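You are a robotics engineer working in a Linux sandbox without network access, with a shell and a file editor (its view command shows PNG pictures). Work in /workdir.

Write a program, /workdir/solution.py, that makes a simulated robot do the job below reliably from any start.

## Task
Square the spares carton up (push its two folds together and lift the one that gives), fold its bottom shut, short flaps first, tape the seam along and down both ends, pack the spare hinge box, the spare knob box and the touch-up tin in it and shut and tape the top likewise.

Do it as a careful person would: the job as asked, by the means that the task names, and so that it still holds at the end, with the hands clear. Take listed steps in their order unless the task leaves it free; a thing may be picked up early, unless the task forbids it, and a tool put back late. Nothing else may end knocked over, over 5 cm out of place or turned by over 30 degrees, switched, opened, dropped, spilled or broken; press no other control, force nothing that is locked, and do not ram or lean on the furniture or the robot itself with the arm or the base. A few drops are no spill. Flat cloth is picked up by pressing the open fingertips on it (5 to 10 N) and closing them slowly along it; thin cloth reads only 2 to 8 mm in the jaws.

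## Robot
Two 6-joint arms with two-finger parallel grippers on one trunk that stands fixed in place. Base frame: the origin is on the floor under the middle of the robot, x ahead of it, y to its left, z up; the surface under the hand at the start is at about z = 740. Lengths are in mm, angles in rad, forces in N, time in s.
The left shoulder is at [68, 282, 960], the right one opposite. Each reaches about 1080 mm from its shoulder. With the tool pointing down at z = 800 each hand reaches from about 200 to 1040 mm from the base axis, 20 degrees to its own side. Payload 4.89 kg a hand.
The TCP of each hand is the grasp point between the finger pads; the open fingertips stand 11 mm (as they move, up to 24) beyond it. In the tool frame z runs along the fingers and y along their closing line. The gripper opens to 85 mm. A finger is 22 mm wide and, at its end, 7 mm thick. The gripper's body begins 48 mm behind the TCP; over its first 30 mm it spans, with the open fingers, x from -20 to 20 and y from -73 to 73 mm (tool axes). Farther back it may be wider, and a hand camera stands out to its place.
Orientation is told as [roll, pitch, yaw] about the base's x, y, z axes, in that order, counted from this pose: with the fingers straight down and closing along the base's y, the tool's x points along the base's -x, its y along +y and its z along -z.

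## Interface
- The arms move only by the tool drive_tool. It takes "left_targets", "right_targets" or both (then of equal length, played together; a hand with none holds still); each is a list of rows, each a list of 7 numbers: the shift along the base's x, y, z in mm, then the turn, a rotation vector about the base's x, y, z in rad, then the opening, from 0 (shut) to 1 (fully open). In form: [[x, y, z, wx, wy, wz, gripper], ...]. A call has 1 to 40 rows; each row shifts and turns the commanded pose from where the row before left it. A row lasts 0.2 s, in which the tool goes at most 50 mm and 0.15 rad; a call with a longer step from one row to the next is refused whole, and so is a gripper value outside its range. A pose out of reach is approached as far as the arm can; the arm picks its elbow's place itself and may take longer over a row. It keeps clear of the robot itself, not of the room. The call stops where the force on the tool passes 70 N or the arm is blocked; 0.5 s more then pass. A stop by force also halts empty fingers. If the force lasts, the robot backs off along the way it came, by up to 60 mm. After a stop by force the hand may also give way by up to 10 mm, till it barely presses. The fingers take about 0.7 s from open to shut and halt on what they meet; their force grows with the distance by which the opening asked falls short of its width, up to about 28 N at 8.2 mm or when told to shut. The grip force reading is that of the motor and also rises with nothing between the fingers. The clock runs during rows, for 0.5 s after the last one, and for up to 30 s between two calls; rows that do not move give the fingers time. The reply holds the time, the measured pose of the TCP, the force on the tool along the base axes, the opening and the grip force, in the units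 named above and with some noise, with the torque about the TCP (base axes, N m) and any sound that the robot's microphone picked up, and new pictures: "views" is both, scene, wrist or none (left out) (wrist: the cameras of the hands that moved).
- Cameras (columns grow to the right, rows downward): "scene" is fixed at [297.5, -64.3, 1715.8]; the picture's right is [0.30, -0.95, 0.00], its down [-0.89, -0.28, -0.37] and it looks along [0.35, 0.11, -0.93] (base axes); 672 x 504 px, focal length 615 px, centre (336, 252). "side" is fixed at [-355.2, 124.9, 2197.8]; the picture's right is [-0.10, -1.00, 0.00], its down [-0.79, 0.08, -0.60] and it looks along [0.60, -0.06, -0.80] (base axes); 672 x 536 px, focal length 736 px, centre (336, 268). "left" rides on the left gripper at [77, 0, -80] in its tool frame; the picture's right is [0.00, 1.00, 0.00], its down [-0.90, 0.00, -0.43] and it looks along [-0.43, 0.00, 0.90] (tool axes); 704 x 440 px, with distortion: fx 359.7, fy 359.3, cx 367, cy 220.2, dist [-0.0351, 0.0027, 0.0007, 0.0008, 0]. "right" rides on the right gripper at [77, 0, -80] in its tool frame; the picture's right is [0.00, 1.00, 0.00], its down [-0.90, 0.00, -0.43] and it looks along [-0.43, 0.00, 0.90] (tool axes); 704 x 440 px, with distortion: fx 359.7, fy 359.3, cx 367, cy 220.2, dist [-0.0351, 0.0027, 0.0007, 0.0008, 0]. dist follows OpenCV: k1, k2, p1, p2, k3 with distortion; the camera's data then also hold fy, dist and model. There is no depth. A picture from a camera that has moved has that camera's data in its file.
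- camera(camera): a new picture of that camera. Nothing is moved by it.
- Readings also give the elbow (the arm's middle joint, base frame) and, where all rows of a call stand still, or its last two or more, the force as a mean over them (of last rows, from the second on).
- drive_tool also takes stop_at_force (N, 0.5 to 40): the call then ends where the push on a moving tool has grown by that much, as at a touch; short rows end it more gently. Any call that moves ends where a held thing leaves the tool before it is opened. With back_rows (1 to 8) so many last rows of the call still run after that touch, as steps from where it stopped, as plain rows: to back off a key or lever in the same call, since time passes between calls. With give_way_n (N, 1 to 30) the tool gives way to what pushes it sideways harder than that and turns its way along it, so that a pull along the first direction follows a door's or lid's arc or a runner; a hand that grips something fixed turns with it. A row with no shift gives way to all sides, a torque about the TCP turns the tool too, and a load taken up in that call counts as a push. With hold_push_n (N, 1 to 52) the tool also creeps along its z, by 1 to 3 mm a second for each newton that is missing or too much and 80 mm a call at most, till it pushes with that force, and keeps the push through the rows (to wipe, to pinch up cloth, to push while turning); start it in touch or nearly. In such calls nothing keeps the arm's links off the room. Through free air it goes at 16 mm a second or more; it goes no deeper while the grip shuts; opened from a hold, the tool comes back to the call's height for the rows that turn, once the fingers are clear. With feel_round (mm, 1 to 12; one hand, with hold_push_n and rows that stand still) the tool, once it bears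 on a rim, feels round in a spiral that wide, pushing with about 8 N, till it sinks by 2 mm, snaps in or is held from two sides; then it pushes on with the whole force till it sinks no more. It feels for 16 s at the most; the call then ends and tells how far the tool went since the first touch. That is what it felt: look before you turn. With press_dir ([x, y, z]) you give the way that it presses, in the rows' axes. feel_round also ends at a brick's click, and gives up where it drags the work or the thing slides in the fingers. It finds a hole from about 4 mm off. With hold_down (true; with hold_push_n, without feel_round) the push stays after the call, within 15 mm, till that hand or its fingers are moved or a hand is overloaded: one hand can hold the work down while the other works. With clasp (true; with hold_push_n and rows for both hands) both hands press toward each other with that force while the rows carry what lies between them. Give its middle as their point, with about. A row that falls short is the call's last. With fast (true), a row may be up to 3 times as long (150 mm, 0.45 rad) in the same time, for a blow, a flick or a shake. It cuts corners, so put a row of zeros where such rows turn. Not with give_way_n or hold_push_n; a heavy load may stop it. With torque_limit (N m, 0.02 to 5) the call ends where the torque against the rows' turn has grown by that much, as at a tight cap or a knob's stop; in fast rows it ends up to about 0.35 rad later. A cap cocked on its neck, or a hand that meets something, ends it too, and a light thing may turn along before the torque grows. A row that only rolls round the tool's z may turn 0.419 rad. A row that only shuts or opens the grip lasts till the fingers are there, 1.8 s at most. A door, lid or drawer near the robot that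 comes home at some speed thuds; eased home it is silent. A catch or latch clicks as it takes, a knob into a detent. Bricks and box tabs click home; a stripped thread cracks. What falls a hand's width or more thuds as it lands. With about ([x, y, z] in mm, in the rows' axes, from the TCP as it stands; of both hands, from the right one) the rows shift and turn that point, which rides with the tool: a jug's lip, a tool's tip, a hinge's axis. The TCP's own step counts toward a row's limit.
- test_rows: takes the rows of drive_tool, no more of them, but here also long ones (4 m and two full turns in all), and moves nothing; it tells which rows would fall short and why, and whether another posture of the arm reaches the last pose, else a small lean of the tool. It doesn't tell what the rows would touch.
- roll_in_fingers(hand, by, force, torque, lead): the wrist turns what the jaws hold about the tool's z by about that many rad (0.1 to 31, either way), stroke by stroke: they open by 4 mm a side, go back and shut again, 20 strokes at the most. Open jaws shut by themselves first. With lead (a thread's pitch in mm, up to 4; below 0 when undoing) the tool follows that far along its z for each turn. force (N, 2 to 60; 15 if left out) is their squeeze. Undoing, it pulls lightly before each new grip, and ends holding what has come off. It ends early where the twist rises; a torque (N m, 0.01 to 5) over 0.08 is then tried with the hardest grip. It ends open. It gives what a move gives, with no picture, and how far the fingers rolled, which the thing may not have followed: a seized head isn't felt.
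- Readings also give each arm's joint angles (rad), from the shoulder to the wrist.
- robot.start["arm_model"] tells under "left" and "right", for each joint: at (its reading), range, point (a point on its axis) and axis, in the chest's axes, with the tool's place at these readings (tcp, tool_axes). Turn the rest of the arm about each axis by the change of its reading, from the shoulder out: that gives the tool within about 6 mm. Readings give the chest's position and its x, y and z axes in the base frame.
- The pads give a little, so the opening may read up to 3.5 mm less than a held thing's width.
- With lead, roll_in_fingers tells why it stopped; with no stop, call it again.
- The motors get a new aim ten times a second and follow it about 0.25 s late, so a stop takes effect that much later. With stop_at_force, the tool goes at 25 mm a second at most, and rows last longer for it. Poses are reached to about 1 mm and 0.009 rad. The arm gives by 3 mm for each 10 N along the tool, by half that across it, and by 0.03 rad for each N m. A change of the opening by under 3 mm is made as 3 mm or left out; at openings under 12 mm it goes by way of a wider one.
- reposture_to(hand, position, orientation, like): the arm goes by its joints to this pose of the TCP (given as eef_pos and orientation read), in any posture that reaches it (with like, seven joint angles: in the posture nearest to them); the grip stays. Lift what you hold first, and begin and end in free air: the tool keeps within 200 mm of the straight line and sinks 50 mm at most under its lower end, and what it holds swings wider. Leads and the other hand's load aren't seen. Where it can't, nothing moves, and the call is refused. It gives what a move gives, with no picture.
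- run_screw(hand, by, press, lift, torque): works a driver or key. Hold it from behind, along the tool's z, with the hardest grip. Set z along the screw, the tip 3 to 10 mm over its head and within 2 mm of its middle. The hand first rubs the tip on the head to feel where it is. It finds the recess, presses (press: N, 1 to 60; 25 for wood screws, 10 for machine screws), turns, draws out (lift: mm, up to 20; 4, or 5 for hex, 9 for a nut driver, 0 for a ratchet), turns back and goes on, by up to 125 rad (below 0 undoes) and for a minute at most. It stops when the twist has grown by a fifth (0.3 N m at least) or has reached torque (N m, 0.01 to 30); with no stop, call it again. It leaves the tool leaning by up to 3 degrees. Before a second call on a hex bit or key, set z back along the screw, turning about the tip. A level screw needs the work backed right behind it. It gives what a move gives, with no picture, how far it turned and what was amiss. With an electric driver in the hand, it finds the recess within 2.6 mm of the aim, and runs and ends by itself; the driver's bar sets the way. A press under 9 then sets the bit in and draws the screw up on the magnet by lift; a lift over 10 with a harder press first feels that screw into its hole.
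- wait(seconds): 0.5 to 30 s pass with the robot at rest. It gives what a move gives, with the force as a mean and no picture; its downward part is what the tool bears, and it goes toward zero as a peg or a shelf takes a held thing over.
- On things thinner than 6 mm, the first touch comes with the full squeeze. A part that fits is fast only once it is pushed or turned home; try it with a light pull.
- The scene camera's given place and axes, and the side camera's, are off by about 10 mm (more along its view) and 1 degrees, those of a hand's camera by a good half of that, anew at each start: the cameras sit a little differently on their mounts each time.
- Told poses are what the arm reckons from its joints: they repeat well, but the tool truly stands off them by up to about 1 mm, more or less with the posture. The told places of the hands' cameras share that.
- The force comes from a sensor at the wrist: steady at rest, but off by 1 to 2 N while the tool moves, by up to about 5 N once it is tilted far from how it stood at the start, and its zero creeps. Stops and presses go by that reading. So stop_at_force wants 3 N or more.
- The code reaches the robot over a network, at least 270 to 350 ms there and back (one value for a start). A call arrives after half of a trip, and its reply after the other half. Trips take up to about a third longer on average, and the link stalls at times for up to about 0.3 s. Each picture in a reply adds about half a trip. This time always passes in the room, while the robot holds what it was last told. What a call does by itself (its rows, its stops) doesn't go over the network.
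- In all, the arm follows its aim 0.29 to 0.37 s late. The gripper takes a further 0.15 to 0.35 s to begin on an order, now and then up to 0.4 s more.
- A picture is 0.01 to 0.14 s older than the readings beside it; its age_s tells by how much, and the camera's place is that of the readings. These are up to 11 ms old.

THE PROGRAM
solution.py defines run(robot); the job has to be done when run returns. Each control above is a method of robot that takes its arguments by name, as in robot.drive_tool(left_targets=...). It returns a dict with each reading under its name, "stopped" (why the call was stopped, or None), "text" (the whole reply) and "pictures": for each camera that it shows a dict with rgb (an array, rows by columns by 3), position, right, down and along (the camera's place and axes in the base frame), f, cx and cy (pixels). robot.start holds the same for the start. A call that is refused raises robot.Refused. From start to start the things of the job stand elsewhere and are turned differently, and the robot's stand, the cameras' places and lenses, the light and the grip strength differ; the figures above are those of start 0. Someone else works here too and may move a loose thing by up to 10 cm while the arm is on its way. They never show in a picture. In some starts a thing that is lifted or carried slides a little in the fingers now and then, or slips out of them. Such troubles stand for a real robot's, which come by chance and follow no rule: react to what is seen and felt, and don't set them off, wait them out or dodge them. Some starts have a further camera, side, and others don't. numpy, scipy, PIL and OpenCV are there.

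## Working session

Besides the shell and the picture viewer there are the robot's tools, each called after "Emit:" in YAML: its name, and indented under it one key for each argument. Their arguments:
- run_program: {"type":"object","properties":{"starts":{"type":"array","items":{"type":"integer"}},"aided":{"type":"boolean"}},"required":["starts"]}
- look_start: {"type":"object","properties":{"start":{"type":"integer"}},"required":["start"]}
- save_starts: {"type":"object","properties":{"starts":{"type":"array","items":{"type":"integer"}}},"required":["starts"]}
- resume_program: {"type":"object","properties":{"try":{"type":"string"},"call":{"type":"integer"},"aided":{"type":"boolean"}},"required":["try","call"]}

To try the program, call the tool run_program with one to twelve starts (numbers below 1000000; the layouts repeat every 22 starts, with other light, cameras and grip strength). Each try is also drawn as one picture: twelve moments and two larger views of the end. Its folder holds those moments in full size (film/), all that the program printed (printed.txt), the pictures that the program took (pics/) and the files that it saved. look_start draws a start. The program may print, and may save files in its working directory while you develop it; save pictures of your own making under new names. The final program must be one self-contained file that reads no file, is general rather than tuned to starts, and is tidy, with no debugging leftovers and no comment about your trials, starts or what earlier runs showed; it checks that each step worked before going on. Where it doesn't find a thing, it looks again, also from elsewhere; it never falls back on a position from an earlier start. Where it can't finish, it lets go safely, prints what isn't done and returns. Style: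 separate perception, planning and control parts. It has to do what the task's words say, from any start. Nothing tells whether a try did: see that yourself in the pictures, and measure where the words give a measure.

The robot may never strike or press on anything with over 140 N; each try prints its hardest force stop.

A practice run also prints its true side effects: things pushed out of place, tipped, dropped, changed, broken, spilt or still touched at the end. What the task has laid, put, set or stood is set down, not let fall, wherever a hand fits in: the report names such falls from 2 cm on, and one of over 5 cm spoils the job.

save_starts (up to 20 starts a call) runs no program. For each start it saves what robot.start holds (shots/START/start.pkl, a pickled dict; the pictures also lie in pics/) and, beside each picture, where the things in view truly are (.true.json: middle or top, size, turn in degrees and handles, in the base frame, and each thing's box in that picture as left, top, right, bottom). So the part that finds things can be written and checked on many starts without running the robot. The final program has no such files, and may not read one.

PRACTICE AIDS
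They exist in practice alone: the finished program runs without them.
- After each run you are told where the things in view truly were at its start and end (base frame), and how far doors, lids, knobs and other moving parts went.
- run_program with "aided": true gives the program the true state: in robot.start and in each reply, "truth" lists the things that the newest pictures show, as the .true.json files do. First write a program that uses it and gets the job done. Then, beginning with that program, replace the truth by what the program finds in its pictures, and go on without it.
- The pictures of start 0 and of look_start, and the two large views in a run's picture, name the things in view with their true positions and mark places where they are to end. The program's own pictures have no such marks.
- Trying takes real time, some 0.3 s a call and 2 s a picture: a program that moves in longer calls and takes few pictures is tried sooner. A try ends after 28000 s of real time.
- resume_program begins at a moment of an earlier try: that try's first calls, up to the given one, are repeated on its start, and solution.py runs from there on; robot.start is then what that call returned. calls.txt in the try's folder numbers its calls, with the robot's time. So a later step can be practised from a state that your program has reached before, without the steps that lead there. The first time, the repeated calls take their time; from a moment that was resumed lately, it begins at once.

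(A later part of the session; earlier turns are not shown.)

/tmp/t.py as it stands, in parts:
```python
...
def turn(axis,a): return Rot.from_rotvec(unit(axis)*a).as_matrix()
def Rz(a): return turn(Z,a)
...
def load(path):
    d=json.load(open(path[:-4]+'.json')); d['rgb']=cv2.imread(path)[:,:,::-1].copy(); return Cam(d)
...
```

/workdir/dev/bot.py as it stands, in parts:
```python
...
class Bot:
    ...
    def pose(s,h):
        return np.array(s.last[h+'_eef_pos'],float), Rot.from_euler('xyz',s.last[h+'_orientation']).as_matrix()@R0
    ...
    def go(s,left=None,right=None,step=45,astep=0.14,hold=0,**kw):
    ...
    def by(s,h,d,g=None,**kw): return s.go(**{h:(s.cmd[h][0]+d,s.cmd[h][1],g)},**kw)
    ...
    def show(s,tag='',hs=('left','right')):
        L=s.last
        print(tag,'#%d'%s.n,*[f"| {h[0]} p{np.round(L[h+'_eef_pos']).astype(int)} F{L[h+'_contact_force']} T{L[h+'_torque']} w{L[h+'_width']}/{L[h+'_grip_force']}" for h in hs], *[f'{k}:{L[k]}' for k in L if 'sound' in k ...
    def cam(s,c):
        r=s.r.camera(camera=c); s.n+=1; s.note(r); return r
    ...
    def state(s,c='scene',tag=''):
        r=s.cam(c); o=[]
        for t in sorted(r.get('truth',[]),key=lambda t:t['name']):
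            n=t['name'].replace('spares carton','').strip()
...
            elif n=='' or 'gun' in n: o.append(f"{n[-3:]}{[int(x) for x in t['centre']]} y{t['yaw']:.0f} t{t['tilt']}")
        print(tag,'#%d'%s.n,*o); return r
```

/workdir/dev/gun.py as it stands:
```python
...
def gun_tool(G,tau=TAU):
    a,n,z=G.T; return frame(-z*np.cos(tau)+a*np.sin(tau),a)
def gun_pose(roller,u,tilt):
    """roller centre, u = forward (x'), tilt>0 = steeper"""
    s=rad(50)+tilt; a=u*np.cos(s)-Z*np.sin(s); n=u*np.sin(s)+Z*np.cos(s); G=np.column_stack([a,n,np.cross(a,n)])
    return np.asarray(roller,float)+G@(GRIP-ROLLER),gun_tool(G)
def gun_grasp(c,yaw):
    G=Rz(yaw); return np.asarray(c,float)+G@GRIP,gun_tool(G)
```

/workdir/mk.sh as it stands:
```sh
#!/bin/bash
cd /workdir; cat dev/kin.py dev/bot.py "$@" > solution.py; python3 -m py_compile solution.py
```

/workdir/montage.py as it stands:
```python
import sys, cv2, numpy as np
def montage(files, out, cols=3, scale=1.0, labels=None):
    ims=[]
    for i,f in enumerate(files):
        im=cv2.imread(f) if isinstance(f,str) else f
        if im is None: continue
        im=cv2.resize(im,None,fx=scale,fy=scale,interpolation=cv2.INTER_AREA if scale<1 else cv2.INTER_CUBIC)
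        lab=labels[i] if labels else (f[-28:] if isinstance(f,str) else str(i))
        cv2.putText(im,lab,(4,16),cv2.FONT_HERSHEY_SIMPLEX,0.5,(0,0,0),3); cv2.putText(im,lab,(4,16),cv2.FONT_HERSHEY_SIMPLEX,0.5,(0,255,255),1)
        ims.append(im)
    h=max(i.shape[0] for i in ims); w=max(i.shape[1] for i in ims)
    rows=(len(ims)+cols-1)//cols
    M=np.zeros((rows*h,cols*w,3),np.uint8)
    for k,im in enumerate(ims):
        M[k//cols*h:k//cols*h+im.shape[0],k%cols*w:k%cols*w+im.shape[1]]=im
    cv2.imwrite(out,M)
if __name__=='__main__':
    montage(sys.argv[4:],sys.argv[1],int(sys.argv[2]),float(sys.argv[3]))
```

Emit:
resume_program:
  try: "012_start0"
  call: 10
  aided: true

```text
start 0: the program ran to its end; ended at 93 s after 30 calls; force stops 0; side effects: sp gun is still touched; picture: runs/014_start0/film.png
truly, at the start (base frame, mm): spares carton middle [661.0, -25.0, 742.0], turned -45.0 degrees; spare hinge box middle [373.0, 82.0, 760.0], turned -129.0 degrees; spares carton inside top [630.0, -56.0, 828.0], turned -45.0 degrees; spare knob box middle [511.0, 282.0, 760.0], turned -81.0 degrees; touch-up tin middle [511.0, 137.0, 761.0], turned 68.0 degrees; spares carton back bottom flap middle [715.0, -211.0, 752.0], turned to 0.0 degrees (shut 90.0, open 0.0); spares carton back wall middle [781.0, -145.0, 752.0], turned to 178.0 degrees (shut 90.0, open 0.0); spares carton front bottom flap middle [595.0, -91.0, 742.0], turned to 0.0 degrees (shut 90.0, open 0.0); spares carton left bottom flap middle [573.0, -64.0, 749.0], turned to 0.0 degrees (shut 90.0, open 0.0); spares carton back top flap middle [848.0, -79.0, 752.0], turned to 0.0 degrees (shut 90.0, open 0.0); spares carton left wall middle [636.0, 0.0, 749.0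], turned to 2.0 degrees (shut 90.0, open 0.0); red tape gun middle [976.0, -327.0, 769.0], turned 55.0 degrees; spares carton front top flap middle [727.0, 42.0, 742.0], turned to 0.0 degrees (shut 90.0, open 0.0); spares carton left top flap middle [700.0, 64.0, 749.0], turned to 0.0 degrees (shut 90.0, open 0.0)
truly, at the end (base frame, mm): spares carton middle [661.0, -25.0, 742.0], turned -45.0 degrees; spare hinge box middle [373.0, 82.0, 760.0], turned -129.0 degrees; spares carton inside top [630.0, -56.0, 828.0], turned -45.0 degrees; spare knob box middle [511.0, 282.0, 760.0], turned -81.0 degrees; touch-up tin middle [511.0, 137.0, 761.0], turned 68.0 degrees; red tape gun middle [726.0, -88.0, 858.0], turned 135.0 degrees; spares carton left wall middle [636.0, 0.0, 749.0], turned to 2.0 degrees (shut 90.0, open 0.0); spares carton left top flap middle [700.0, 64.0, 749.0], turned to 0.0 degrees (shut 90.0, open 0.0); spares carton left bottom flap middle [573.0, -63.0, 749.0], turned to 0.0 degrees (shut 90.0, open 0.0); spares carton back wall middle [781.0, -145.0, 752.0], turned to 178.0 degrees (shut 90.0, open 0.0); spares carton front top flap middle [727.0, 42.0, 742.0], turned to 0.0 degrees (shut 90.0, open 0.0); spares carton front bottom flap middle [595.0, -91.0, 742.0], turned to 0.0 degrees (shut 90.0, open 0.0); spares carton back top flap middle [848.0, -78.0, 752.0], turned to 0.0 degrees (shut 90.0, open 0.0); spares carton back bottom flap middle [715.0, -211.0, 752.0], turned to 0.0 degrees (shut 90.0, open 0.0); carton leaflet middle [925.0, 119.0, 873.0], turned -45.0 degrees
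truly, parts that move: spares carton back bottom flap turns from 90 (shut) to 0 (open) degrees: 0 at the start, 0 to 0 on the way, 0 at the end; spares carton back wall turns from 90 (shut) to 0 (open) degrees: 178 at the start, 178 to 178 on the way, 178 at the end; spares carton front bottom flap turns from 90 (shut) to 0 (open) degrees: 0 at the start, 0 to 0 on the way, 0 at the end; spares carton left bottom flap turns from 90 (shut) to 0 (open) degrees: 0 at the start, 0 to 0 on the way, 0 at the end; spares carton back top flap turns from 90 (shut) to 0 (open) degrees: 0 at the start, 0 to 0 on the way, 0 at the end; spares carton left wall turns from 90 (shut) to 0 (open) degrees: 2 at the start, 2 to 2 on the way, 2 at the end; spares carton front top flap turns from 90 (shut) to 0 (open) degrees: 0 at the start, 0 to 0 on the way, 0 at the end; spares carton left top flap turns from 90 (shut) to 0 (open) degrees: 0 at the start, 0 to 0 on the way, 0 at the end
STOP stopped in row 10 (right hand): the force on the tool changed by as much as was asked; the commanded pose now lies on the row's line, as far along as the tool got
press 30 #4 | r p[ 765 -130  963] F[-1.4, -1.2, 9.7] T[0.16, 0.27, 0.06] w23.3/27.3
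pull #5 | r p[ 752 -117  964] F[1.2, -2.3, 11.3] T[-0.23, -0.1, 0.07] w23.3/27.5
pull #6 | r p[ 738 -103  964] F[0.7, -2.0, 11.4] T[-0.15, -0.06, 0.09] w23.3/26.9
lift #7 | r p[ 738 -102  978] F[-0.8, -0.3, -3.1] T[0.11, 0.1, -0.02] w23.3/26.7
STOP stopped in row 3 (right hand): the force on the tool changed by as much as was asked; the commanded pose now lies on the row's line, as far along as the tool got
press 89 #11 | r p[ 890 -253  882] F[0.1, 0.5, 7.9] T[-0.16, 0.15, -0.07] w23.3/26.9
pull #12 | r p[ 877 -242  883] F[1.6, -3.3, 8.5] T[-0.43, -0.14, -0.03] w23.3/26.8
pull #13 | r p[ 863 -228  884] F[2.1, -4.2, 10.4] T[-0.4, -0.09, 0.02] w23.3/27.6
lift #14 | r p[ 862 -225  898] F[-0.6, 0.3, -3.0] T[-0.28, -0.2, -0.05] w23.3/26.7
STOP stopped in row 10 (right hand): the force on the tool changed by as much as was asked; the commanded pose now lies on the row's line, as far along as the tool got
press 30 #18 | r p[660 -25 963] F[-1.8, -1.1, 8.1] T[0.12, 0.22, 0.02] w23.3/27.0
pull #19 | r p[646 -12 962] F[0.4, -1.5, 7.3] T[-0.01, 0.07, 0.08] w23.3/27.1
pull #20 | r p[632   3 962] F[0.3, -1.0, 5.0] T[0.02, 0.1, 0.04] w23.3/27.4
lift #21 | r p[633   3 977] F[-0.5, -0.4, -3.2] T[0.11, 0.14, -0.01] w23.3/27.3
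STOP stopped in row 9 (right hand): the force on the tool changed by as much as was asked; the commanded pose now lies on the row's line, as far along as the tool got
press 80 #25 | r p[ 770 -134  893] F[-0.1, 0.4, 5.3] T[-0.16, 0.21, -0.03] w22.8/27.8
pull #26 | r p[ 756 -121  894] F[0.4, -0.8, 4.7] T[-0.19, 0.16, 0.03] w22.8/27.3
pull #27 | r p[ 742 -106  894] F[0.3, -1.0, 5.4] T[-0.16, 0.19, 0.03] w22.8/27.5
lift #28 | r p[ 742 -105  911] F[-0.7, 0.1, -3.0] T[-0.23, -0.17, -0.06] w22.8/27.1
 #30 gun[726, -88, 858] y135 t90 [661, -25, 742] y-45 t0 bbf=0 btf=0 bw=178 fbf=0 ftf=0 lbf=0 ltf=0 lw=2
```

```bash
cd /workdir; python3 - <<'E'
import cv2,glob
from montage import montage
fs=sorted(glob.glob('runs/014_start0/pics/*left.png'))[-4:]
montage([cv2.imread(f)[20:340,160:560] for f in fs],'v/a.png',4,1.0)
E
```

```text
(no output)
```

View /workdir/v/a.png

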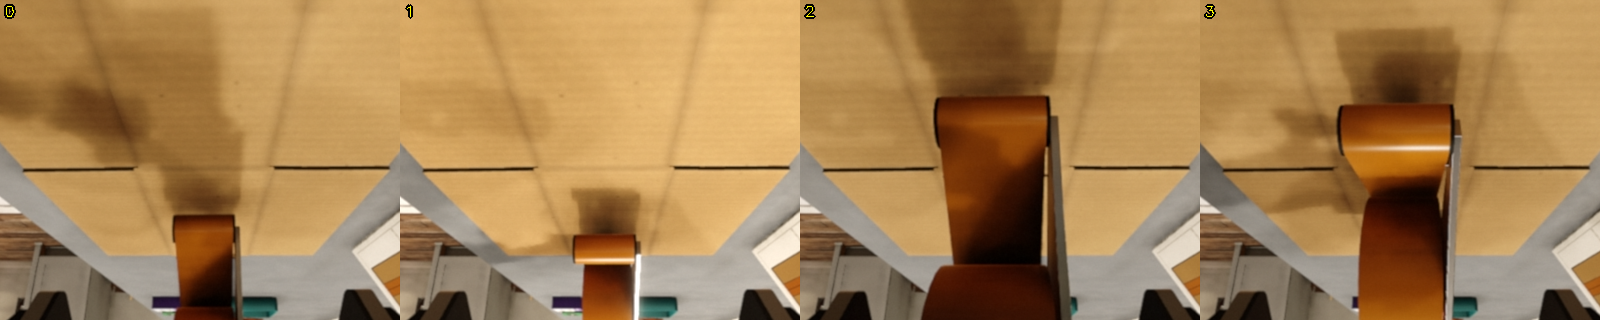

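```bash
cd /workdir
cat > dev/e5.py <<'E'
def run(robot):
    b=Bot(robot); b.state(); c=b.T['c']; C=np.array([*c['centre'][:2],740.]); u=Rz(rad(c['yaw']))@X; v=np.cross(Z,u)
    b.g={'left':.4,'right':.4}
    p0,R=b.pose('right'); pl,Rl=b.pose('left')
    b.cmd['left']=(pl+u*6.5,Rl); b.cmd['right']=(p0-u*6.5,R)
    def corner(a): return C+u*120+Z*4+170*(u*np.cos(rad(a))+Z*np.sin(rad(a)))
    print('finger rel corner',R.T@(corner(6.2)-p0))
    def rgt(a,sq=0):
        lam=rad(np.interp(a,[25,90,150],[0,42,55])); Rr=turn(v,-lam)@R
        return (corner(a)+Rr[:,0]*(np.interp(a,[6,45],[11.5,14])-sq)-Rr[:,2]*np.interp(a,[6,45],[14,10]),Rr)
    def lft(t,sq=0): 
        T=turn(v,-rad(t)); e=np.array([0,0,-23])-u*11; return (pl+e-T@e+u*sq,T@Rl)
    b.go(left=[lft(0,3),lft(0,1)],right=[rgt(12,3),rgt(20,1)],step=5,hold=2); b.show(); b.state()
    A=[30,40,50,60,70,80,90,100]
    b.go(left=[lft(np.interp(a,[30,100],[0,30])) for a in A],right=[rgt(a) for a in A],step=10,hold=2); b.show(); b.state()
    p,Rt=b.cmd['left']; b.go(left=(p-u*25+Z*5,Rt),step=8,hold=2); b.show('left off'); b.state()
    b.go(left=[(p-u*120+Z*120,Rt),(p-u*160+Z*250,Rl)])
    b.go(right=[rgt(a) for a in (110,120,130)],step=10,hold=2); b.show('130',['right']); b.state()
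    b.go(right=[rgt(a) for a in (140,148)],step=10,hold=2); b.show('148',['right']); b.state()
    b.go(right=[rgt(a) for a in (140,130,120,110,100,90,80,70)],step=12,hold=2); b.show('70',['right']); b.state()
    b.by('right',u*30+Z*60); b.state(); b.cam('side')
E
./mk.sh dev/e5.py
```

```text
(no output)
```

Emit:
resume_program:
  try: "008_start0"
  call: 18
  aided: true

```text
start 0: the program ran to its end; ended at 59 s after 17 calls; force stops 1, the hardest at 74 N; side effects: spares carton back is still touched; picture: runs/015_start0/film.png
truly, at the start (base frame, mm): spares carton middle [661.0, -25.0, 742.0], turned -45.0 degrees; spare hinge box middle [373.0, 82.0, 760.0], turned -129.0 degrees; spares carton inside top [630.0, -56.0, 828.0], turned -45.0 degrees; spare knob box middle [511.0, 282.0, 760.0], turned -81.0 degrees; touch-up tin middle [511.0, 137.0, 761.0], turned 68.0 degrees; spares carton back bottom flap middle [715.0, -211.0, 752.0], turned to 0.0 degrees (shut 90.0, open 0.0); spares carton back wall middle [781.0, -145.0, 752.0], turned to 178.0 degrees (shut 90.0, open 0.0); spares carton front bottom flap middle [595.0, -91.0, 742.0], turned to 0.0 degrees (shut 90.0, open 0.0); spares carton left bottom flap middle [573.0, -64.0, 749.0], turned to 0.0 degrees (shut 90.0, open 0.0); spares carton back top flap middle [848.0, -79.0, 752.0], turned to 0.0 degrees (shut 90.0, open 0.0); spares carton left wall middle [636.0, 0.0, 749.0], turned to 2.0 degrees (shut 90.0, open 0.0); red tape gun middle [976.0, -327.0, 769.0], turned 55.0 degrees; spares carton front top flap middle [727.0, 42.0, 742.0], turned to 0.0 degrees (shut 90.0, open 0.0); spares carton left top flap middle [700.0, 64.0, 749.0], turned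 to 0.0 degrees (shut 90.0, open 0.0)
truly, at the end (base frame, mm): spares carton middle [648.0, -9.0, 742.0], turned -45.0 degrees; spare hinge box middle [373.0, 82.0, 760.0], turned -129.0 degrees; spare knob box middle [511.0, 282.0, 760.0], turned -81.0 degrees; touch-up tin middle [511.0, 137.0, 761.0], turned 68.0 degrees; spares carton back wall middle [632.0, 7.0, 914.0], turned to 82.6 degrees (shut 90.0, open 0.0); spares carton back top flap middle [699.0, 73.0, 914.0], turned to 0.0 degrees (shut 90.0, open 0.0); spares carton back bottom flap middle [565.0, -59.0, 914.0], turned to 0.0 degrees (shut 90.0, open 0.0); spares carton right wall middle [725.0, -87.0, 828.0], turned to 97.4 degrees (shut 90.0, open 0.0); spares carton right top flap middle [789.0, -24.0, 828.0], turned to -0.0 degrees (shut 90.0, open 0.0); spares carton right bottom flap middle [661.0, -151.0, 828.0], turned to -0.0 degrees (shut 90.0, open 0.0); spares carton left wall middle [554.0, 86.0, 828.0], turned to 97.4 degrees (shut 90.0, open 0.0); spares carton left top flap middle [618.0, 149.0, 828.0], turned to -0.0 degrees (shut 90.0, open 0.0); spares carton left bottom flap middle [490.0, 23.0, 828.0], turned to -0.0 degrees (shut 90.0, open 0.0); spares carton front top flap middle [714.0, 57.0, 742.0], turned to 0.0 degrees (shut 90.0, open 0.0); spares carton front bottom flap middle [581.0, -74.0, 742.0], turned to 0.0 degrees (shut 90.0, open 0.0); carton leaflet middle [925.0, 119.0, 873.0], turned -45.0 degrees
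truly, parts that move: spares carton back bottom flap turns from 90 (shut) to 0 (open) degrees: 0 at the start, 0 to 0 on the way, 0 at the end; spares carton back wall turns from 90 (shut) to 0 (open) degrees: 178 at the start, 45 to 178 on the way, 82.6 at the end; spares carton front bottom flap turns from 90 (shut) to 0 (open) degrees: 0 at the start, 0 to 0 on the way, 0 at the end; spares carton left bottom flap turns from 90 (shut) to 0 (open) degrees: 0 at the start, 0 to 0 on the way, -0 at the end; spares carton back top flap turns from 90 (shut) to 0 (open) degrees: 0 at the start, 0 to 0 on the way, 0 at the end; spares carton left wall turns from 90 (shut) to 0 (open) degrees: 2 at the start, 2 to 135 on the way, 97.4 at the end; spares carton front top flap turns from 90 (shut) to 0 (open) degrees: 0 at the start, 0 to 0 on the way, 0 at the end; spares carton left top flap turns from 90 (shut) to 0 (open) degrees: 0 at the start, 0 to 0 on the way, -0 at the end
 #1 gun[976, -327, 769] y55 t0 [661, -25, 742] y-45 t0 bbf=-0 btf=-0 bw=173.9 fbf=0 lbf=-0 ltf=-0 lw=6.2 rbf=-0 rtf=-0 rw=6.2
finger rel corner [-11.1   -0.85  15.49]
 #2 | l p[566  67 765] F[-7.2, 7.2, 3.0] T[0.06, 0.08, 0.02] w34.1/0.0 | r p[ 869 -231  814] F[7.6, -7.1, 0.8] T[-0.17, -0.08, 0.06] w33.6/0.1
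 #3 gun[976, -327, 769] y55 t0 [661, -24, 742] y-45 t0 bbf=-0 btf=-0 bw=161.4 fbf=0 lbf=-0 ltf=-0 lw=18.6 rbf=-0 rtf=-0 rw=18.6
 #4 | l p[559  75 768] F[-3.1, 3.0, -0.7] T[-0.24, -0.28, 0.02] w34.1/0.3 | r p[728 -91 927] F[3.0, -2.7, 2.7] T[-0.05, 0.02, 0.0] w33.6/0.1
 #5 [662, -26, 749] y-45 t4 bbf=-0 btf=-0 bw=75.8 fbf=0 ftf=0 lbf=-0 ltf=-0 lw=104.2 rbf=-0 rtf=-0 rw=104.2
left off #6 | l p[541  92 773] F[0.6, -0.6, 0.0] T[0.11, 0.08, 0.0] w34.1/0.0 | r p[727 -90 926] F[0.4, -0.6, 1.8] T[-0.02, 0.09, -0.04] w33.6/0.5
 #7 [662, -26, 742] y-45 t0 bbf=0 btf=0 bw=78.8 fbf=0 ftf=0 lbf=-0 ltf=-0 lw=101.2 rbf=-0 rtf=-0 rw=101.2
130 #9 | r p[669 -31 890] F[-0.3, -0.5, 1.8] T[0.05, 0.12, -0.02] w33.6/0.1
 #10 [657, -22, 742] y-45 t0 bbf=0 btf=0 bw=50.1 fbf=0 ftf=0 lbf=-0 ltf=-0 lw=129.9 rbf=-0 rtf=-0 rw=129.9
off right [ 7.02 -2.83 27.01]
148 #11 | r p[651 -11 878] F[15.6, -20.3, 64.2] T[-0.65, 0.36, 0.06] w34.1/0.7
 #12 [648, -9, 742] y-45 t0 bbf=0 btf=0 bw=45 fbf=0 ftf=0 lbf=-0 ltf=-0 lw=135 rbf=-0 rtf=-0 rw=135
STOP stopped in row 2 (right hand): the force on the tool passed its limit at 74 N (the readings are from after the stop); the commanded pose is now the measured one
70 #13 | r p[651 -11 879] F[-0.5, -3.8, 9.0] T[0.03, 0.11, 0.0] w33.6/0.0
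 #14 [648, -9, 742] y-45 t0 bbf=0 btf=0 bw=45 fbf=0 ftf=0 lbf=-0 ltf=-0 lw=135 rbf=-0 rtf=-0 rw=135
 #16 [648, -9, 742] y-45 t0 bbf=0 btf=0 bw=82.6 fbf=0 ftf=0 lbf=-0 ltf=-0 lw=97.4 rbf=-0 rtf=-0 rw=97.4
```

```bash
cd /workdir && ls && cat dev/kin.py dev/bot.py
```

```text
__pycache__
dev
gunpos.json
lib.py
mk.sh
montage.py
pics
runs
shots
solution.py
start0
v
import numpy as np, cv2, json, math
from scipy.spatial.transform import Rotation as Rot
np.set_printoptions(precision=2,suppress=True,linewidth=200)
R0=np.diag([-1.,1.,-1.]); X,Y,Z=np.eye(3); rad=np.radians; deg=np.degrees
def unit(v): v=np.asarray(v,float); return v/np.linalg.norm(v)
def turn(axis,a): return Rot.from_rotvec(unit(axis)*a).as_matrix()
def Rz(a): return turn(Z,a)
def frame(z,x):
    z=unit(z); x=np.asarray(x,float); x=unit(x-z*(x@z)); return np.column_stack([x,np.cross(z,x),z])
def frame_zy(z,y):
    z=unit(z); y=np.asarray(y,float); y=unit(y-z*(y@z)); return np.column_stack([np.cross(y,z),y,z])
LIM=np.array([[-2.967,2.967],[-1.658,1.955],[0.035,2.862],[-1.152,4.765],[-2.967,2.967],[-3.054,3.054]])
MIR=np.diag([1.,-1,1])
def _rx(a): c,s=math.cos(a),math.sin(a); return np.array([[1,0,0],[0,c,-s],[0,s,c]])
def _ry(a): c,s=math.cos(a),math.sin(a); return np.array([[c,0,s],[0,1,0],[-s,0,c]])
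def _rz(a): c,s=math.cos(a),math.sin(a); return np.array([[c,-s,0],[s,c,0],[0,0,1]])
RT0=np.array([[-1,0,0],[0,0,1],[0,1,0.]])
def fk(h,q):
    """points: shoulder, elbow(out), elbow(in), wrist1, wrist2, wrist3, tcp ; R"""
    b=np.array([60,-420,960.]); A=_rz(q[0]); B=A@_ry(q[1]); C=B@_ry(q[2]); D=C@_ry(-q[3]); E=D@_rx(-q[4]); R=E@_ry(q[5])@RT0
    sh=b+A@[0,138,0]; e1=sh+B@[0,0,425]; e2=e1+A@[0,-131,0]; w1=e2+C@[0,0,392]; w2=w1+A@[0,127,0]; w3=w2+D@[100,0,0]; t=w3+R[:,2]*242
    P=np.array([sh,e1,e2,w1,w2,w3,t])
    if h=='left': return P@MIR, MIR@R@MIR
    return P,R
def ik(h,p,R,flip=1):
    """six joint angles (elbow up); flip=sign of wrist 2; None if out of reach"""
    p=np.asarray(p,float)
    if h=='left': p=MIR@p; R=MIR@R@MIR
    w=p-R[:,2]*242-[60,-420,960]; r=math.hypot(w[0],w[1])
    if r<140: return None
    q0=math.atan2(w[1],w[0])-math.asin(134/r); A=_rz(q0); w=A.T@w; M=A.T@R@RT0.T
    q4=flip*math.acos(max(-1,min(1,M[1,1]))); 
    # M = Ry(a) Rx(-q4) Ry(q5)
    s=-math.sin(q4)
    if abs(s)<1e-6: return None
    a=math.atan2(M[0,1]/s,M[2,1]/s); q5=math.atan2(M[1,0]/s,-M[1,2]/s)
    x=w[0]-100*math.cos(a); z=w[2]+100*math.sin(a); d2=x*x+z*z; c=(d2-425**2-392**2)/(2*425*392)
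    if abs(c)>1: return None
    q2=math.acos(c); q1=math.atan2(x,z)-math.atan2(392*math.sin(q2),425+392*c); q3=(q1+q2-a+1.335)%(2*math.pi)-1.335
    return np.array([q0,q1,q2,q3,q4,q5])
def margin(q):
    if q is None: return -9
    return min(np.min(q-LIM[:,0]),np.min(LIM[:,1]-q),abs(q[4]))
def q6(q7): return np.delete(np.array(q7,float),2)
def q7(q): return [float(x) for x in np.insert(q,2,0)]
CT=Rot.from_matrix(np.column_stack([[0,1,0],[-0.9028,0,-0.43],[-0.43,0,0.9028]])).as_matrix()
def look_pose(eye,at,right):
    a=unit(np.subtract(at,eye)); r=np.asarray(right,float); r=unit(r-a*(r@a)); R=np.column_stack([r,np.cross(a,r),a])@CT.T
    return np.array(eye,float)-R@[77,0,-80],R
class Bot:
    def __init__(s,robot):
        s.r=robot; s.last=robot.start; s.g={h:min(1,max(0,robot.start[h+'_width']/85.)) for h in('left','right')}; s.n=0
        s.cmd={h:s.pose(h) for h in('left','right')}; s.T={}; s.note(robot.start)
    def note(s,rep):
        for t in rep.get('truth') or []: s.T[t['name'].replace('spares carton','c').strip()]=t
    def pose(s,h):
        return np.array(s.last[h+'_eef_pos'],float), Rot.from_euler('xyz',s.last[h+'_orientation']).as_matrix()@R0
    def q(s,h): return q6(s.last[h+'_joint angles'])
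    def F(s,h): return np.array(s.last[h+'_contact_force'])
    def rows(s,cur,wps,step,astep):
        hs=list(wps); out={h:[] for h in hs}; cur=dict(cur); g=dict(s.g)
        for k in range(len(wps[hs[0]])):
            n=1; D={}
            for h in hs:
                w=wps[h][k]; p,R=np.asarray(w[0],float),w[1]
                if len(w)>2 and w[2] is not None: g[h]=w[2]
                m=margin(ik(h,p,R,np.sign(s.q(h)[4])))
                if m<0.02: print('WARN reach',h,p,round(m,2))
                dp=p-cur[h][0]; rv=Rot.from_matrix(R@cur[h][1].T).as_rotvec(); D[h]=(dp,rv)
                n=max(n,int(np.ceil(np.linalg.norm(dp)/step)),int(np.ceil(np.linalg.norm(rv)/astep))); cur[h]=(p,R)
            for h in hs: out[h]+= [[*map(float,D[h][0]/n),*map(float,D[h][1]/n),float(g[h])]]*n
        return out,cur,g
    def go(s,left=None,right=None,step=45,astep=0.14,hold=0,**kw):
        wps={h:(w if isinstance(w,list) else [w]) for h,w in(('left',left),('right',right)) if w is not None}
        out,cur,g=s.rows({h:s.cmd[h] for h in wps},wps,step,astep)
        for h in out: out[h]+=[[0,0,0,0,0,0,float(g[h])]]*hold
        N=len(next(iter(out.values()))); s.g=g
        for i in range(0,N,40):
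            s.last=s.r.drive_tool(**{h+'_targets':out[h][i:i+40] for h in out},**kw); s.note(s.last); s.n+=1
            if s.last['stopped']:
                print('STOP',s.last['stopped'])
                for h in out: s.cmd[h]=s.pose(h)
                return s.last
        s.cmd.update(cur)
        for h in out:
            e=np.linalg.norm(s.pose(h)[0]-cur[h][0])
            if e>8: print('off',h,s.pose(h)[0]-cur[h][0]); s.cmd[h]=s.pose(h)
        return s.last
    def goj(s,left=None,right=None,n=10,**kw):
        w={}
        for h,t in(('left',left),('right',right)):
            if t is None: continue
            q0=s.q(h); q1=ik(h,t[0],t[1],np.sign(q0[4])); w[h]=[]
            for k in range(1,n): P,R=fk(h,q0+(q1-q0)*k/n); w[h].append((P[-1],R,*t[2:]))
            w[h].append(t)
        return s.go(**w,**kw)
    def by(s,h,d,g=None,**kw): return s.go(**{h:(s.cmd[h][0]+d,s.cmd[h][1],g)},**kw)
    def grip(s,h,g): return s.go(**{h:(*s.cmd[h],g)},hold=1)
    def repost(s,h,p,R,flip=1):
        q=ik(h,p,R,flip); print('repost',h,q)
        s.last=s.r.reposture_to(hand=h,position=[float(x) for x in p],orientation=[float(x) for x in Rot.from_matrix(R@R0.T).as_euler('xyz')],like=q7(q)); s.cmd[h]=(np.array(p,float),R); s.n+=1
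        if s.last['stopped']: print('STOP',s.last['stopped']); s.cmd[h]=s.pose(h)
    def show(s,tag='',hs=('left','right')):
        L=s.last
        print(tag,'#%d'%s.n,*[f"| {h[0]} p{np.round(L[h+'_eef_pos']).astype(int)} F{L[h+'_contact_force']} T{L[h+'_torque']} w{L[h+'_width']}/{L[h+'_grip_force']}" for h in hs], *[f'{k}:{L[k]}' for k in L if 'sound' in k or 'hear' in k])
    def cam(s,c):
        r=s.r.camera(camera=c); s.n+=1; s.note(r); return r
    def look(s,h,eye,at,right):
        s.go(**{h:look_pose(eye,at,right)}); return s.cam(h)
    def state(s,c='scene',tag=''):
        r=s.cam(c); o=[]
        for t in sorted(r.get('truth',[]),key=lambda t:t['name']):
            n=t['name'].replace('spares carton','').strip()
            if 'now' in t: o.append(''.join(w[0] for w in n.split())+'=%g'%t['now'])
            elif n=='' or 'gun' in n: o.append(f"{n[-3:]}{[int(x) for x in t['centre']]} y{t['yaw']:.0f} t{t['tilt']}")
        print(tag,'#%d'%s.n,*o); return r
```

```bash
cd /workdir && cat dev/gun.py dev/e4.py dev/e5.py dev/cam.py; cat mk.sh; ls runs; cat runs/015*/calls.txt; tail -50 runs/015*/printed.txt
```

```text
TAU=rad(48); GA=-56.; ROLLER=np.array([141.5,-50.5,0]); GRIP=np.array([GA,-16.5,0])
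def gun_tool(G,tau=TAU):
    a,n,z=G.T; return frame(-z*np.cos(tau)+a*np.sin(tau),a)
def gun_pose(roller,u,tilt):
    """roller centre, u = forward (x'), tilt>0 = steeper"""
    s=rad(50)+tilt; a=u*np.cos(s)-Z*np.sin(s); n=u*np.sin(s)+Z*np.cos(s); G=np.column_stack([a,n,np.cross(a,n)])
    return np.asarray(roller,float)+G@(GRIP-ROLLER),gun_tool(G)
def gun_grasp(c,yaw):
    G=Rz(yaw); return np.asarray(c,float)+G@GRIP,gun_tool(G)
def run(robot):
    b=Bot(robot); c=b.T['c']; C=np.array([*c['centre'][:2],740.]); u=Rz(rad(c['yaw']))@X; v=np.cross(Z,u)
    def hand(tip,z,x,g): R=frame(z,x); return (tip-R[:,2]*20,R,g)
    tl=rad(1); tr=rad(1)
    zl=-Z*np.cos(tl)+u*np.sin(tl); zr=-Z*np.cos(tr)-u*np.sin(tr)
    Lt=C-u*140; Rt=C+u*310
    b.go(left=hand(Lt+Z*100,zl,-u,.4),right=hand(Rt+Z*100,zr,u,.4)); print(b.q('left'),b.q('right'))
    b.go(left=hand(Lt+Z*15,zl,-u,.4),right=hand(Rt+Z*15,zr,u,.4))
    b.by('left',-Z*30,stop_at_force=4,step=3); b.show('L touch'); b.by('left',Z*2)
    b.by('right',-Z*30,stop_at_force=4,step=3); b.show('R touch'); b.by('right',Z*2,hold=3); b.show()
    b.by('left',u*9,step=5,hold=2); b.show('L in'); 
    b.by('right',-u*30,stop_at_force=5,step=2); b.show('R in'); b.state()
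    for k in range(7):
        b.go(left=(b.cmd['left'][0]+u*1.5,b.cmd['left'][1]),right=(b.cmd['right'][0]-u*1.5+Z*2,b.cmd['right'][1]),step=1,hold=2); b.show('R in'); b.state()
    b.cam('left'); b.cam('right')
def run(robot):
    b=Bot(robot); b.state(); c=b.T['c']; C=np.array([*c['centre'][:2],740.]); u=Rz(rad(c['yaw']))@X; v=np.cross(Z,u)
    b.g={'left':.4,'right':.4}
    p0,R=b.pose('right'); pl,Rl=b.pose('left')
    b.cmd['left']=(pl+u*6.5,Rl); b.cmd['right']=(p0-u*6.5,R)
    def corner(a): return C+u*120+Z*4+170*(u*np.cos(rad(a))+Z*np.sin(rad(a)))
    print('finger rel corner',R.T@(corner(6.2)-p0))
    def rgt(a,sq=0):
        lam=rad(np.interp(a,[25,90,150],[0,42,55])); Rr=turn(v,-lam)@R
        return (corner(a)+Rr[:,0]*(np.interp(a,[6,45],[11.5,14])-sq)-Rr[:,2]*np.interp(a,[6,45],[14,10]),Rr)
    def lft(t,sq=0): 
        T=turn(v,-rad(t)); e=np.array([0,0,-23])-u*11; return (pl+e-T@e+u*sq,T@Rl)
    b.go(left=[lft(0,3),lft(0,1)],right=[rgt(12,3),rgt(20,1)],step=5,hold=2); b.show(); b.state()
    A=[30,40,50,60,70,80,90,100]
    b.go(left=[lft(np.interp(a,[30,100],[0,30])) for a in A],right=[rgt(a) for a in A],step=10,hold=2); b.show(); b.state()
    p,Rt=b.cmd['left']; b.go(left=(p-u*25+Z*5,Rt),step=8,hold=2); b.show('left off'); b.state()
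    b.go(left=[(p-u*120+Z*120,Rt),(p-u*160+Z*250,Rl)])
    b.go(right=[rgt(a) for a in (110,120,130)],step=10,hold=2); b.show('130',['right']); b.state()
    b.go(right=[rgt(a) for a in (140,148)],step=10,hold=2); b.show('148',['right']); b.state()
    b.go(right=[rgt(a) for a in (140,130,120,110,100,90,80,70)],step=12,hold=2); b.show('70',['right']); b.state()
    b.by('right',u*30+Z*60); b.state(); b.cam('side')
class Cam:
    def __init__(s,d):
        s.pos=np.array(d['position'],float); M=np.column_stack([d['right'],d['down'],d['along']]); u,_,vt=np.linalg.svd(M); s.R=u@vt
        s.K=np.array([[d['f'],0,d['cx']],[0,d.get('fy',d['f']),d['cy']],[0,0,1.]]); s.dist=np.array(d.get('dist',[0]*5),float); s.rgb=d.get('rgb')
    def px(s,P):
        P=np.asarray(P,float); c=(P.reshape(-1,3)-s.pos)@s.R; x=c[:,0]/c[:,2]; y=c[:,1]/c[:,2]; r2=x*x+y*y; k1,k2,p1,p2,k3=s.dist; k=1+k1*r2+k2*r2*r2
        return np.stack([s.K[0,0]*(x*k+2*p1*x*y+p2*(r2+2*x*x))+s.K[0,2], s.K[1,1]*(y*k+p1*(r2+2*y*y)+2*p2*x*y)+s.K[1,2]],-1).reshape(P.shape[:-1]+(2,))
    def ray(s,uv):
        n=cv2.undistortPoints(np.asarray(uv,float).reshape(-1,1,2),s.K,s.dist).reshape(-1,2); return np.c_[n,np.ones(len(n))]@s.R.T
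    def hit(s,uv,z,n=Z):
        d=s.ray(uv); return s.pos+d*((z-s.pos@n)/(d@n))[:,None]
def load(path):
    d=json.load(open(path[:-4]+'.json')); d['rgb']=cv2.imread(path)[:,:,::-1].copy(); return Cam(d)
def ortho(c,o,ex,ey,w,h,res):
    i,j=np.meshgrid(np.arange(w)-w/2,np.arange(h)-h/2); P=np.asarray(o,float)+res*(i[...,None]*ex+j[...,None]*ey); uv=c.px(P).astype(np.float32)
    return cv2.remap(c.rgb,uv[...,0],uv[...,1],cv2.INTER_CUBIC)
#!/bin/bash
cd /workdir; cat dev/kin.py dev/bot.py "$@" > solution.py; python3 -m py_compile solution.py
003_start0
004_start0
005_start0
006_start0
007_start0
008_start0
009_start0
010_start0
011_start0
012_start0
013_start0
014_start0
015_start0
1 4.4 s drive_tool
2 5.7 s drive_tool
3 7.8 s drive_tool
4 8.9 s drive_tool
5 11.1 s drive_tool
6 12.9 s drive_tool
7 14.7 s drive_tool
8 17.2 s drive_tool
9 17.5 s camera
10 19.7 s drive_tool
11 20.0 s camera
12 22.1 s drive_tool
13 22.5 s camera
14 24.6 s drive_tool
15 24.9 s camera
16 27.1 s drive_tool
17 27.5 s camera
18 29.6 s drive_tool
19 29.9 s camera
20 33.1 s drive_tool
21 33.4 s camera
22 41.1 s drive_tool
23 41.5 s camera
24 43.8 s drive_tool
25 44.1 s camera
26 46.9 s drive_tool
27 50.8 s drive_tool
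28 51.1 s camera
29 54.1 s drive_tool
30 54.5 s camera
31 55.7 s drive_tool
32 56.0 s camera
33 57.6 s drive_tool
34 57.9 s camera
35 58.4 s camera
 #1 gun[976, -327, 769] y55 t0 [661, -25, 742] y-45 t0 bbf=-0 btf=-0 bw=173.9 fbf=0 lbf=-0 ltf=-0 lw=6.2 rbf=-0 rtf=-0 rw=6.2
finger rel corner [-11.1   -0.85  15.49]
 #2 | l p[566  67 765] F[-7.2, 7.2, 3.0] T[0.06, 0.08, 0.02] w34.1/0.0 | r p[ 869 -231  814] F[7.6, -7.1, 0.8] T[-0.17, -0.08, 0.06] w33.6/0.1
 #3 gun[976, -327, 769] y55 t0 [661, -24, 742] y-45 t0 bbf=-0 btf=-0 bw=161.4 fbf=0 lbf=-0 ltf=-0 lw=18.6 rbf=-0 rtf=-0 rw=18.6
 #4 | l p[559  75 768] F[-3.1, 3.0, -0.7] T[-0.24, -0.28, 0.02] w34.1/0.3 | r p[728 -91 927] F[3.0, -2.7, 2.7] T[-0.05, 0.02, 0.0] w33.6/0.1
 #5 [662, -26, 749] y-45 t4 bbf=-0 btf=-0 bw=75.8 fbf=0 ftf=0 lbf=-0 ltf=-0 lw=104.2 rbf=-0 rtf=-0 rw=104.2
left off #6 | l p[541  92 773] F[0.6, -0.6, 0.0] T[0.11, 0.08, 0.0] w34.1/0.0 | r p[727 -90 926] F[0.4, -0.6, 1.8] T[-0.02, 0.09, -0.04] w33.6/0.5
 #7 [662, -26, 742] y-45 t0 bbf=0 btf=0 bw=78.8 fbf=0 ftf=0 lbf=-0 ltf=-0 lw=101.2 rbf=-0 rtf=-0 rw=101.2
130 #9 | r p[669 -31 890] F[-0.3, -0.5, 1.8] T[0.05, 0.12, -0.02] w33.6/0.1
 #10 [657, -22, 742] y-45 t0 bbf=0 btf=0 bw=50.1 fbf=0 ftf=0 lbf=-0 ltf=-0 lw=129.9 rbf=-0 rtf=-0 rw=129.9
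off right [ 7.02 -2.83 27.01]
148 #11 | r p[651 -11 878] F[15.6, -20.3, 64.2] T[-0.65, 0.36, 0.06] w34.1/0.7
 #12 [648, -9, 742] y-45 t0 bbf=0 btf=0 bw=45 fbf=0 ftf=0 lbf=-0 ltf=-0 lw=135 rbf=-0 rtf=-0 rw=135
STOP stopped in row 2 (right hand): the force on the tool passed its limit at 74 N (the readings are from after the stop); the commanded pose is now the measured one
70 #13 | r p[651 -11 879] F[-0.5, -3.8, 9.0] T[0.03, 0.11, 0.0] w33.6/0.0
 #14 [648, -9, 742] y-45 t0 bbf=0 btf=0 bw=45 fbf=0 ftf=0 lbf=-0 ltf=-0 lw=135 rbf=-0 rtf=-0 rw=135
 #16 [648, -9, 742] y-45 t0 bbf=0 btf=0 bw=82.6 fbf=0 ftf=0 lbf=-0 ltf=-0 lw=97.4 rbf=-0 rtf=-0 rw=97.4
```

View /workdir/start0/pics/000_scene.png

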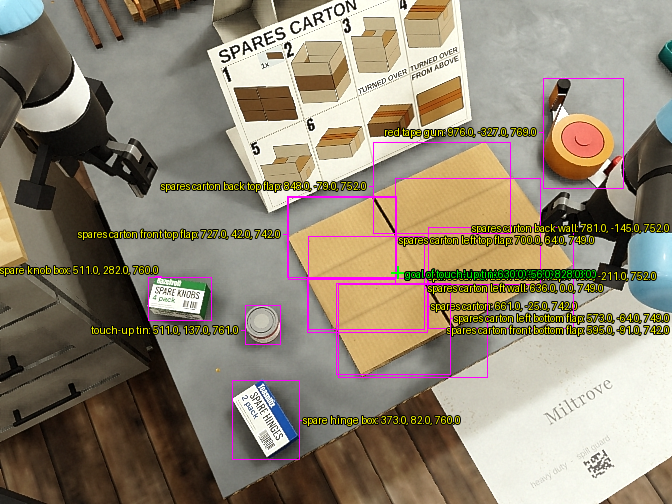

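```bash
cd /workdir && ls runs/015*/ runs/015*/pics | head -60; ls v | head -80; cat start0/pics/000_scene.true.json 2>/dev/null | head -c 3000; cat shots/0/pics/000_scene.true.json | python3 -c "
import json,sys
for t in json.load(sys.stdin): print(t)"
```

```text
runs/015_start0/:
calls.txt
film
film.png
pics
printed.txt
solution.py

runs/015_start0/pics:
025_scene.json
025_scene.png
027_scene.json
027_scene.png
030_scene.json
030_scene.png
032_scene.json
032_scene.png
036_scene.json
036_scene.png
038_scene.json
038_scene.png
040_scene.json
040_scene.png
042_scene.json
042_scene.png
043_side.json
043_side.png
a.png
m1.png
m2.png
time_s
things
```

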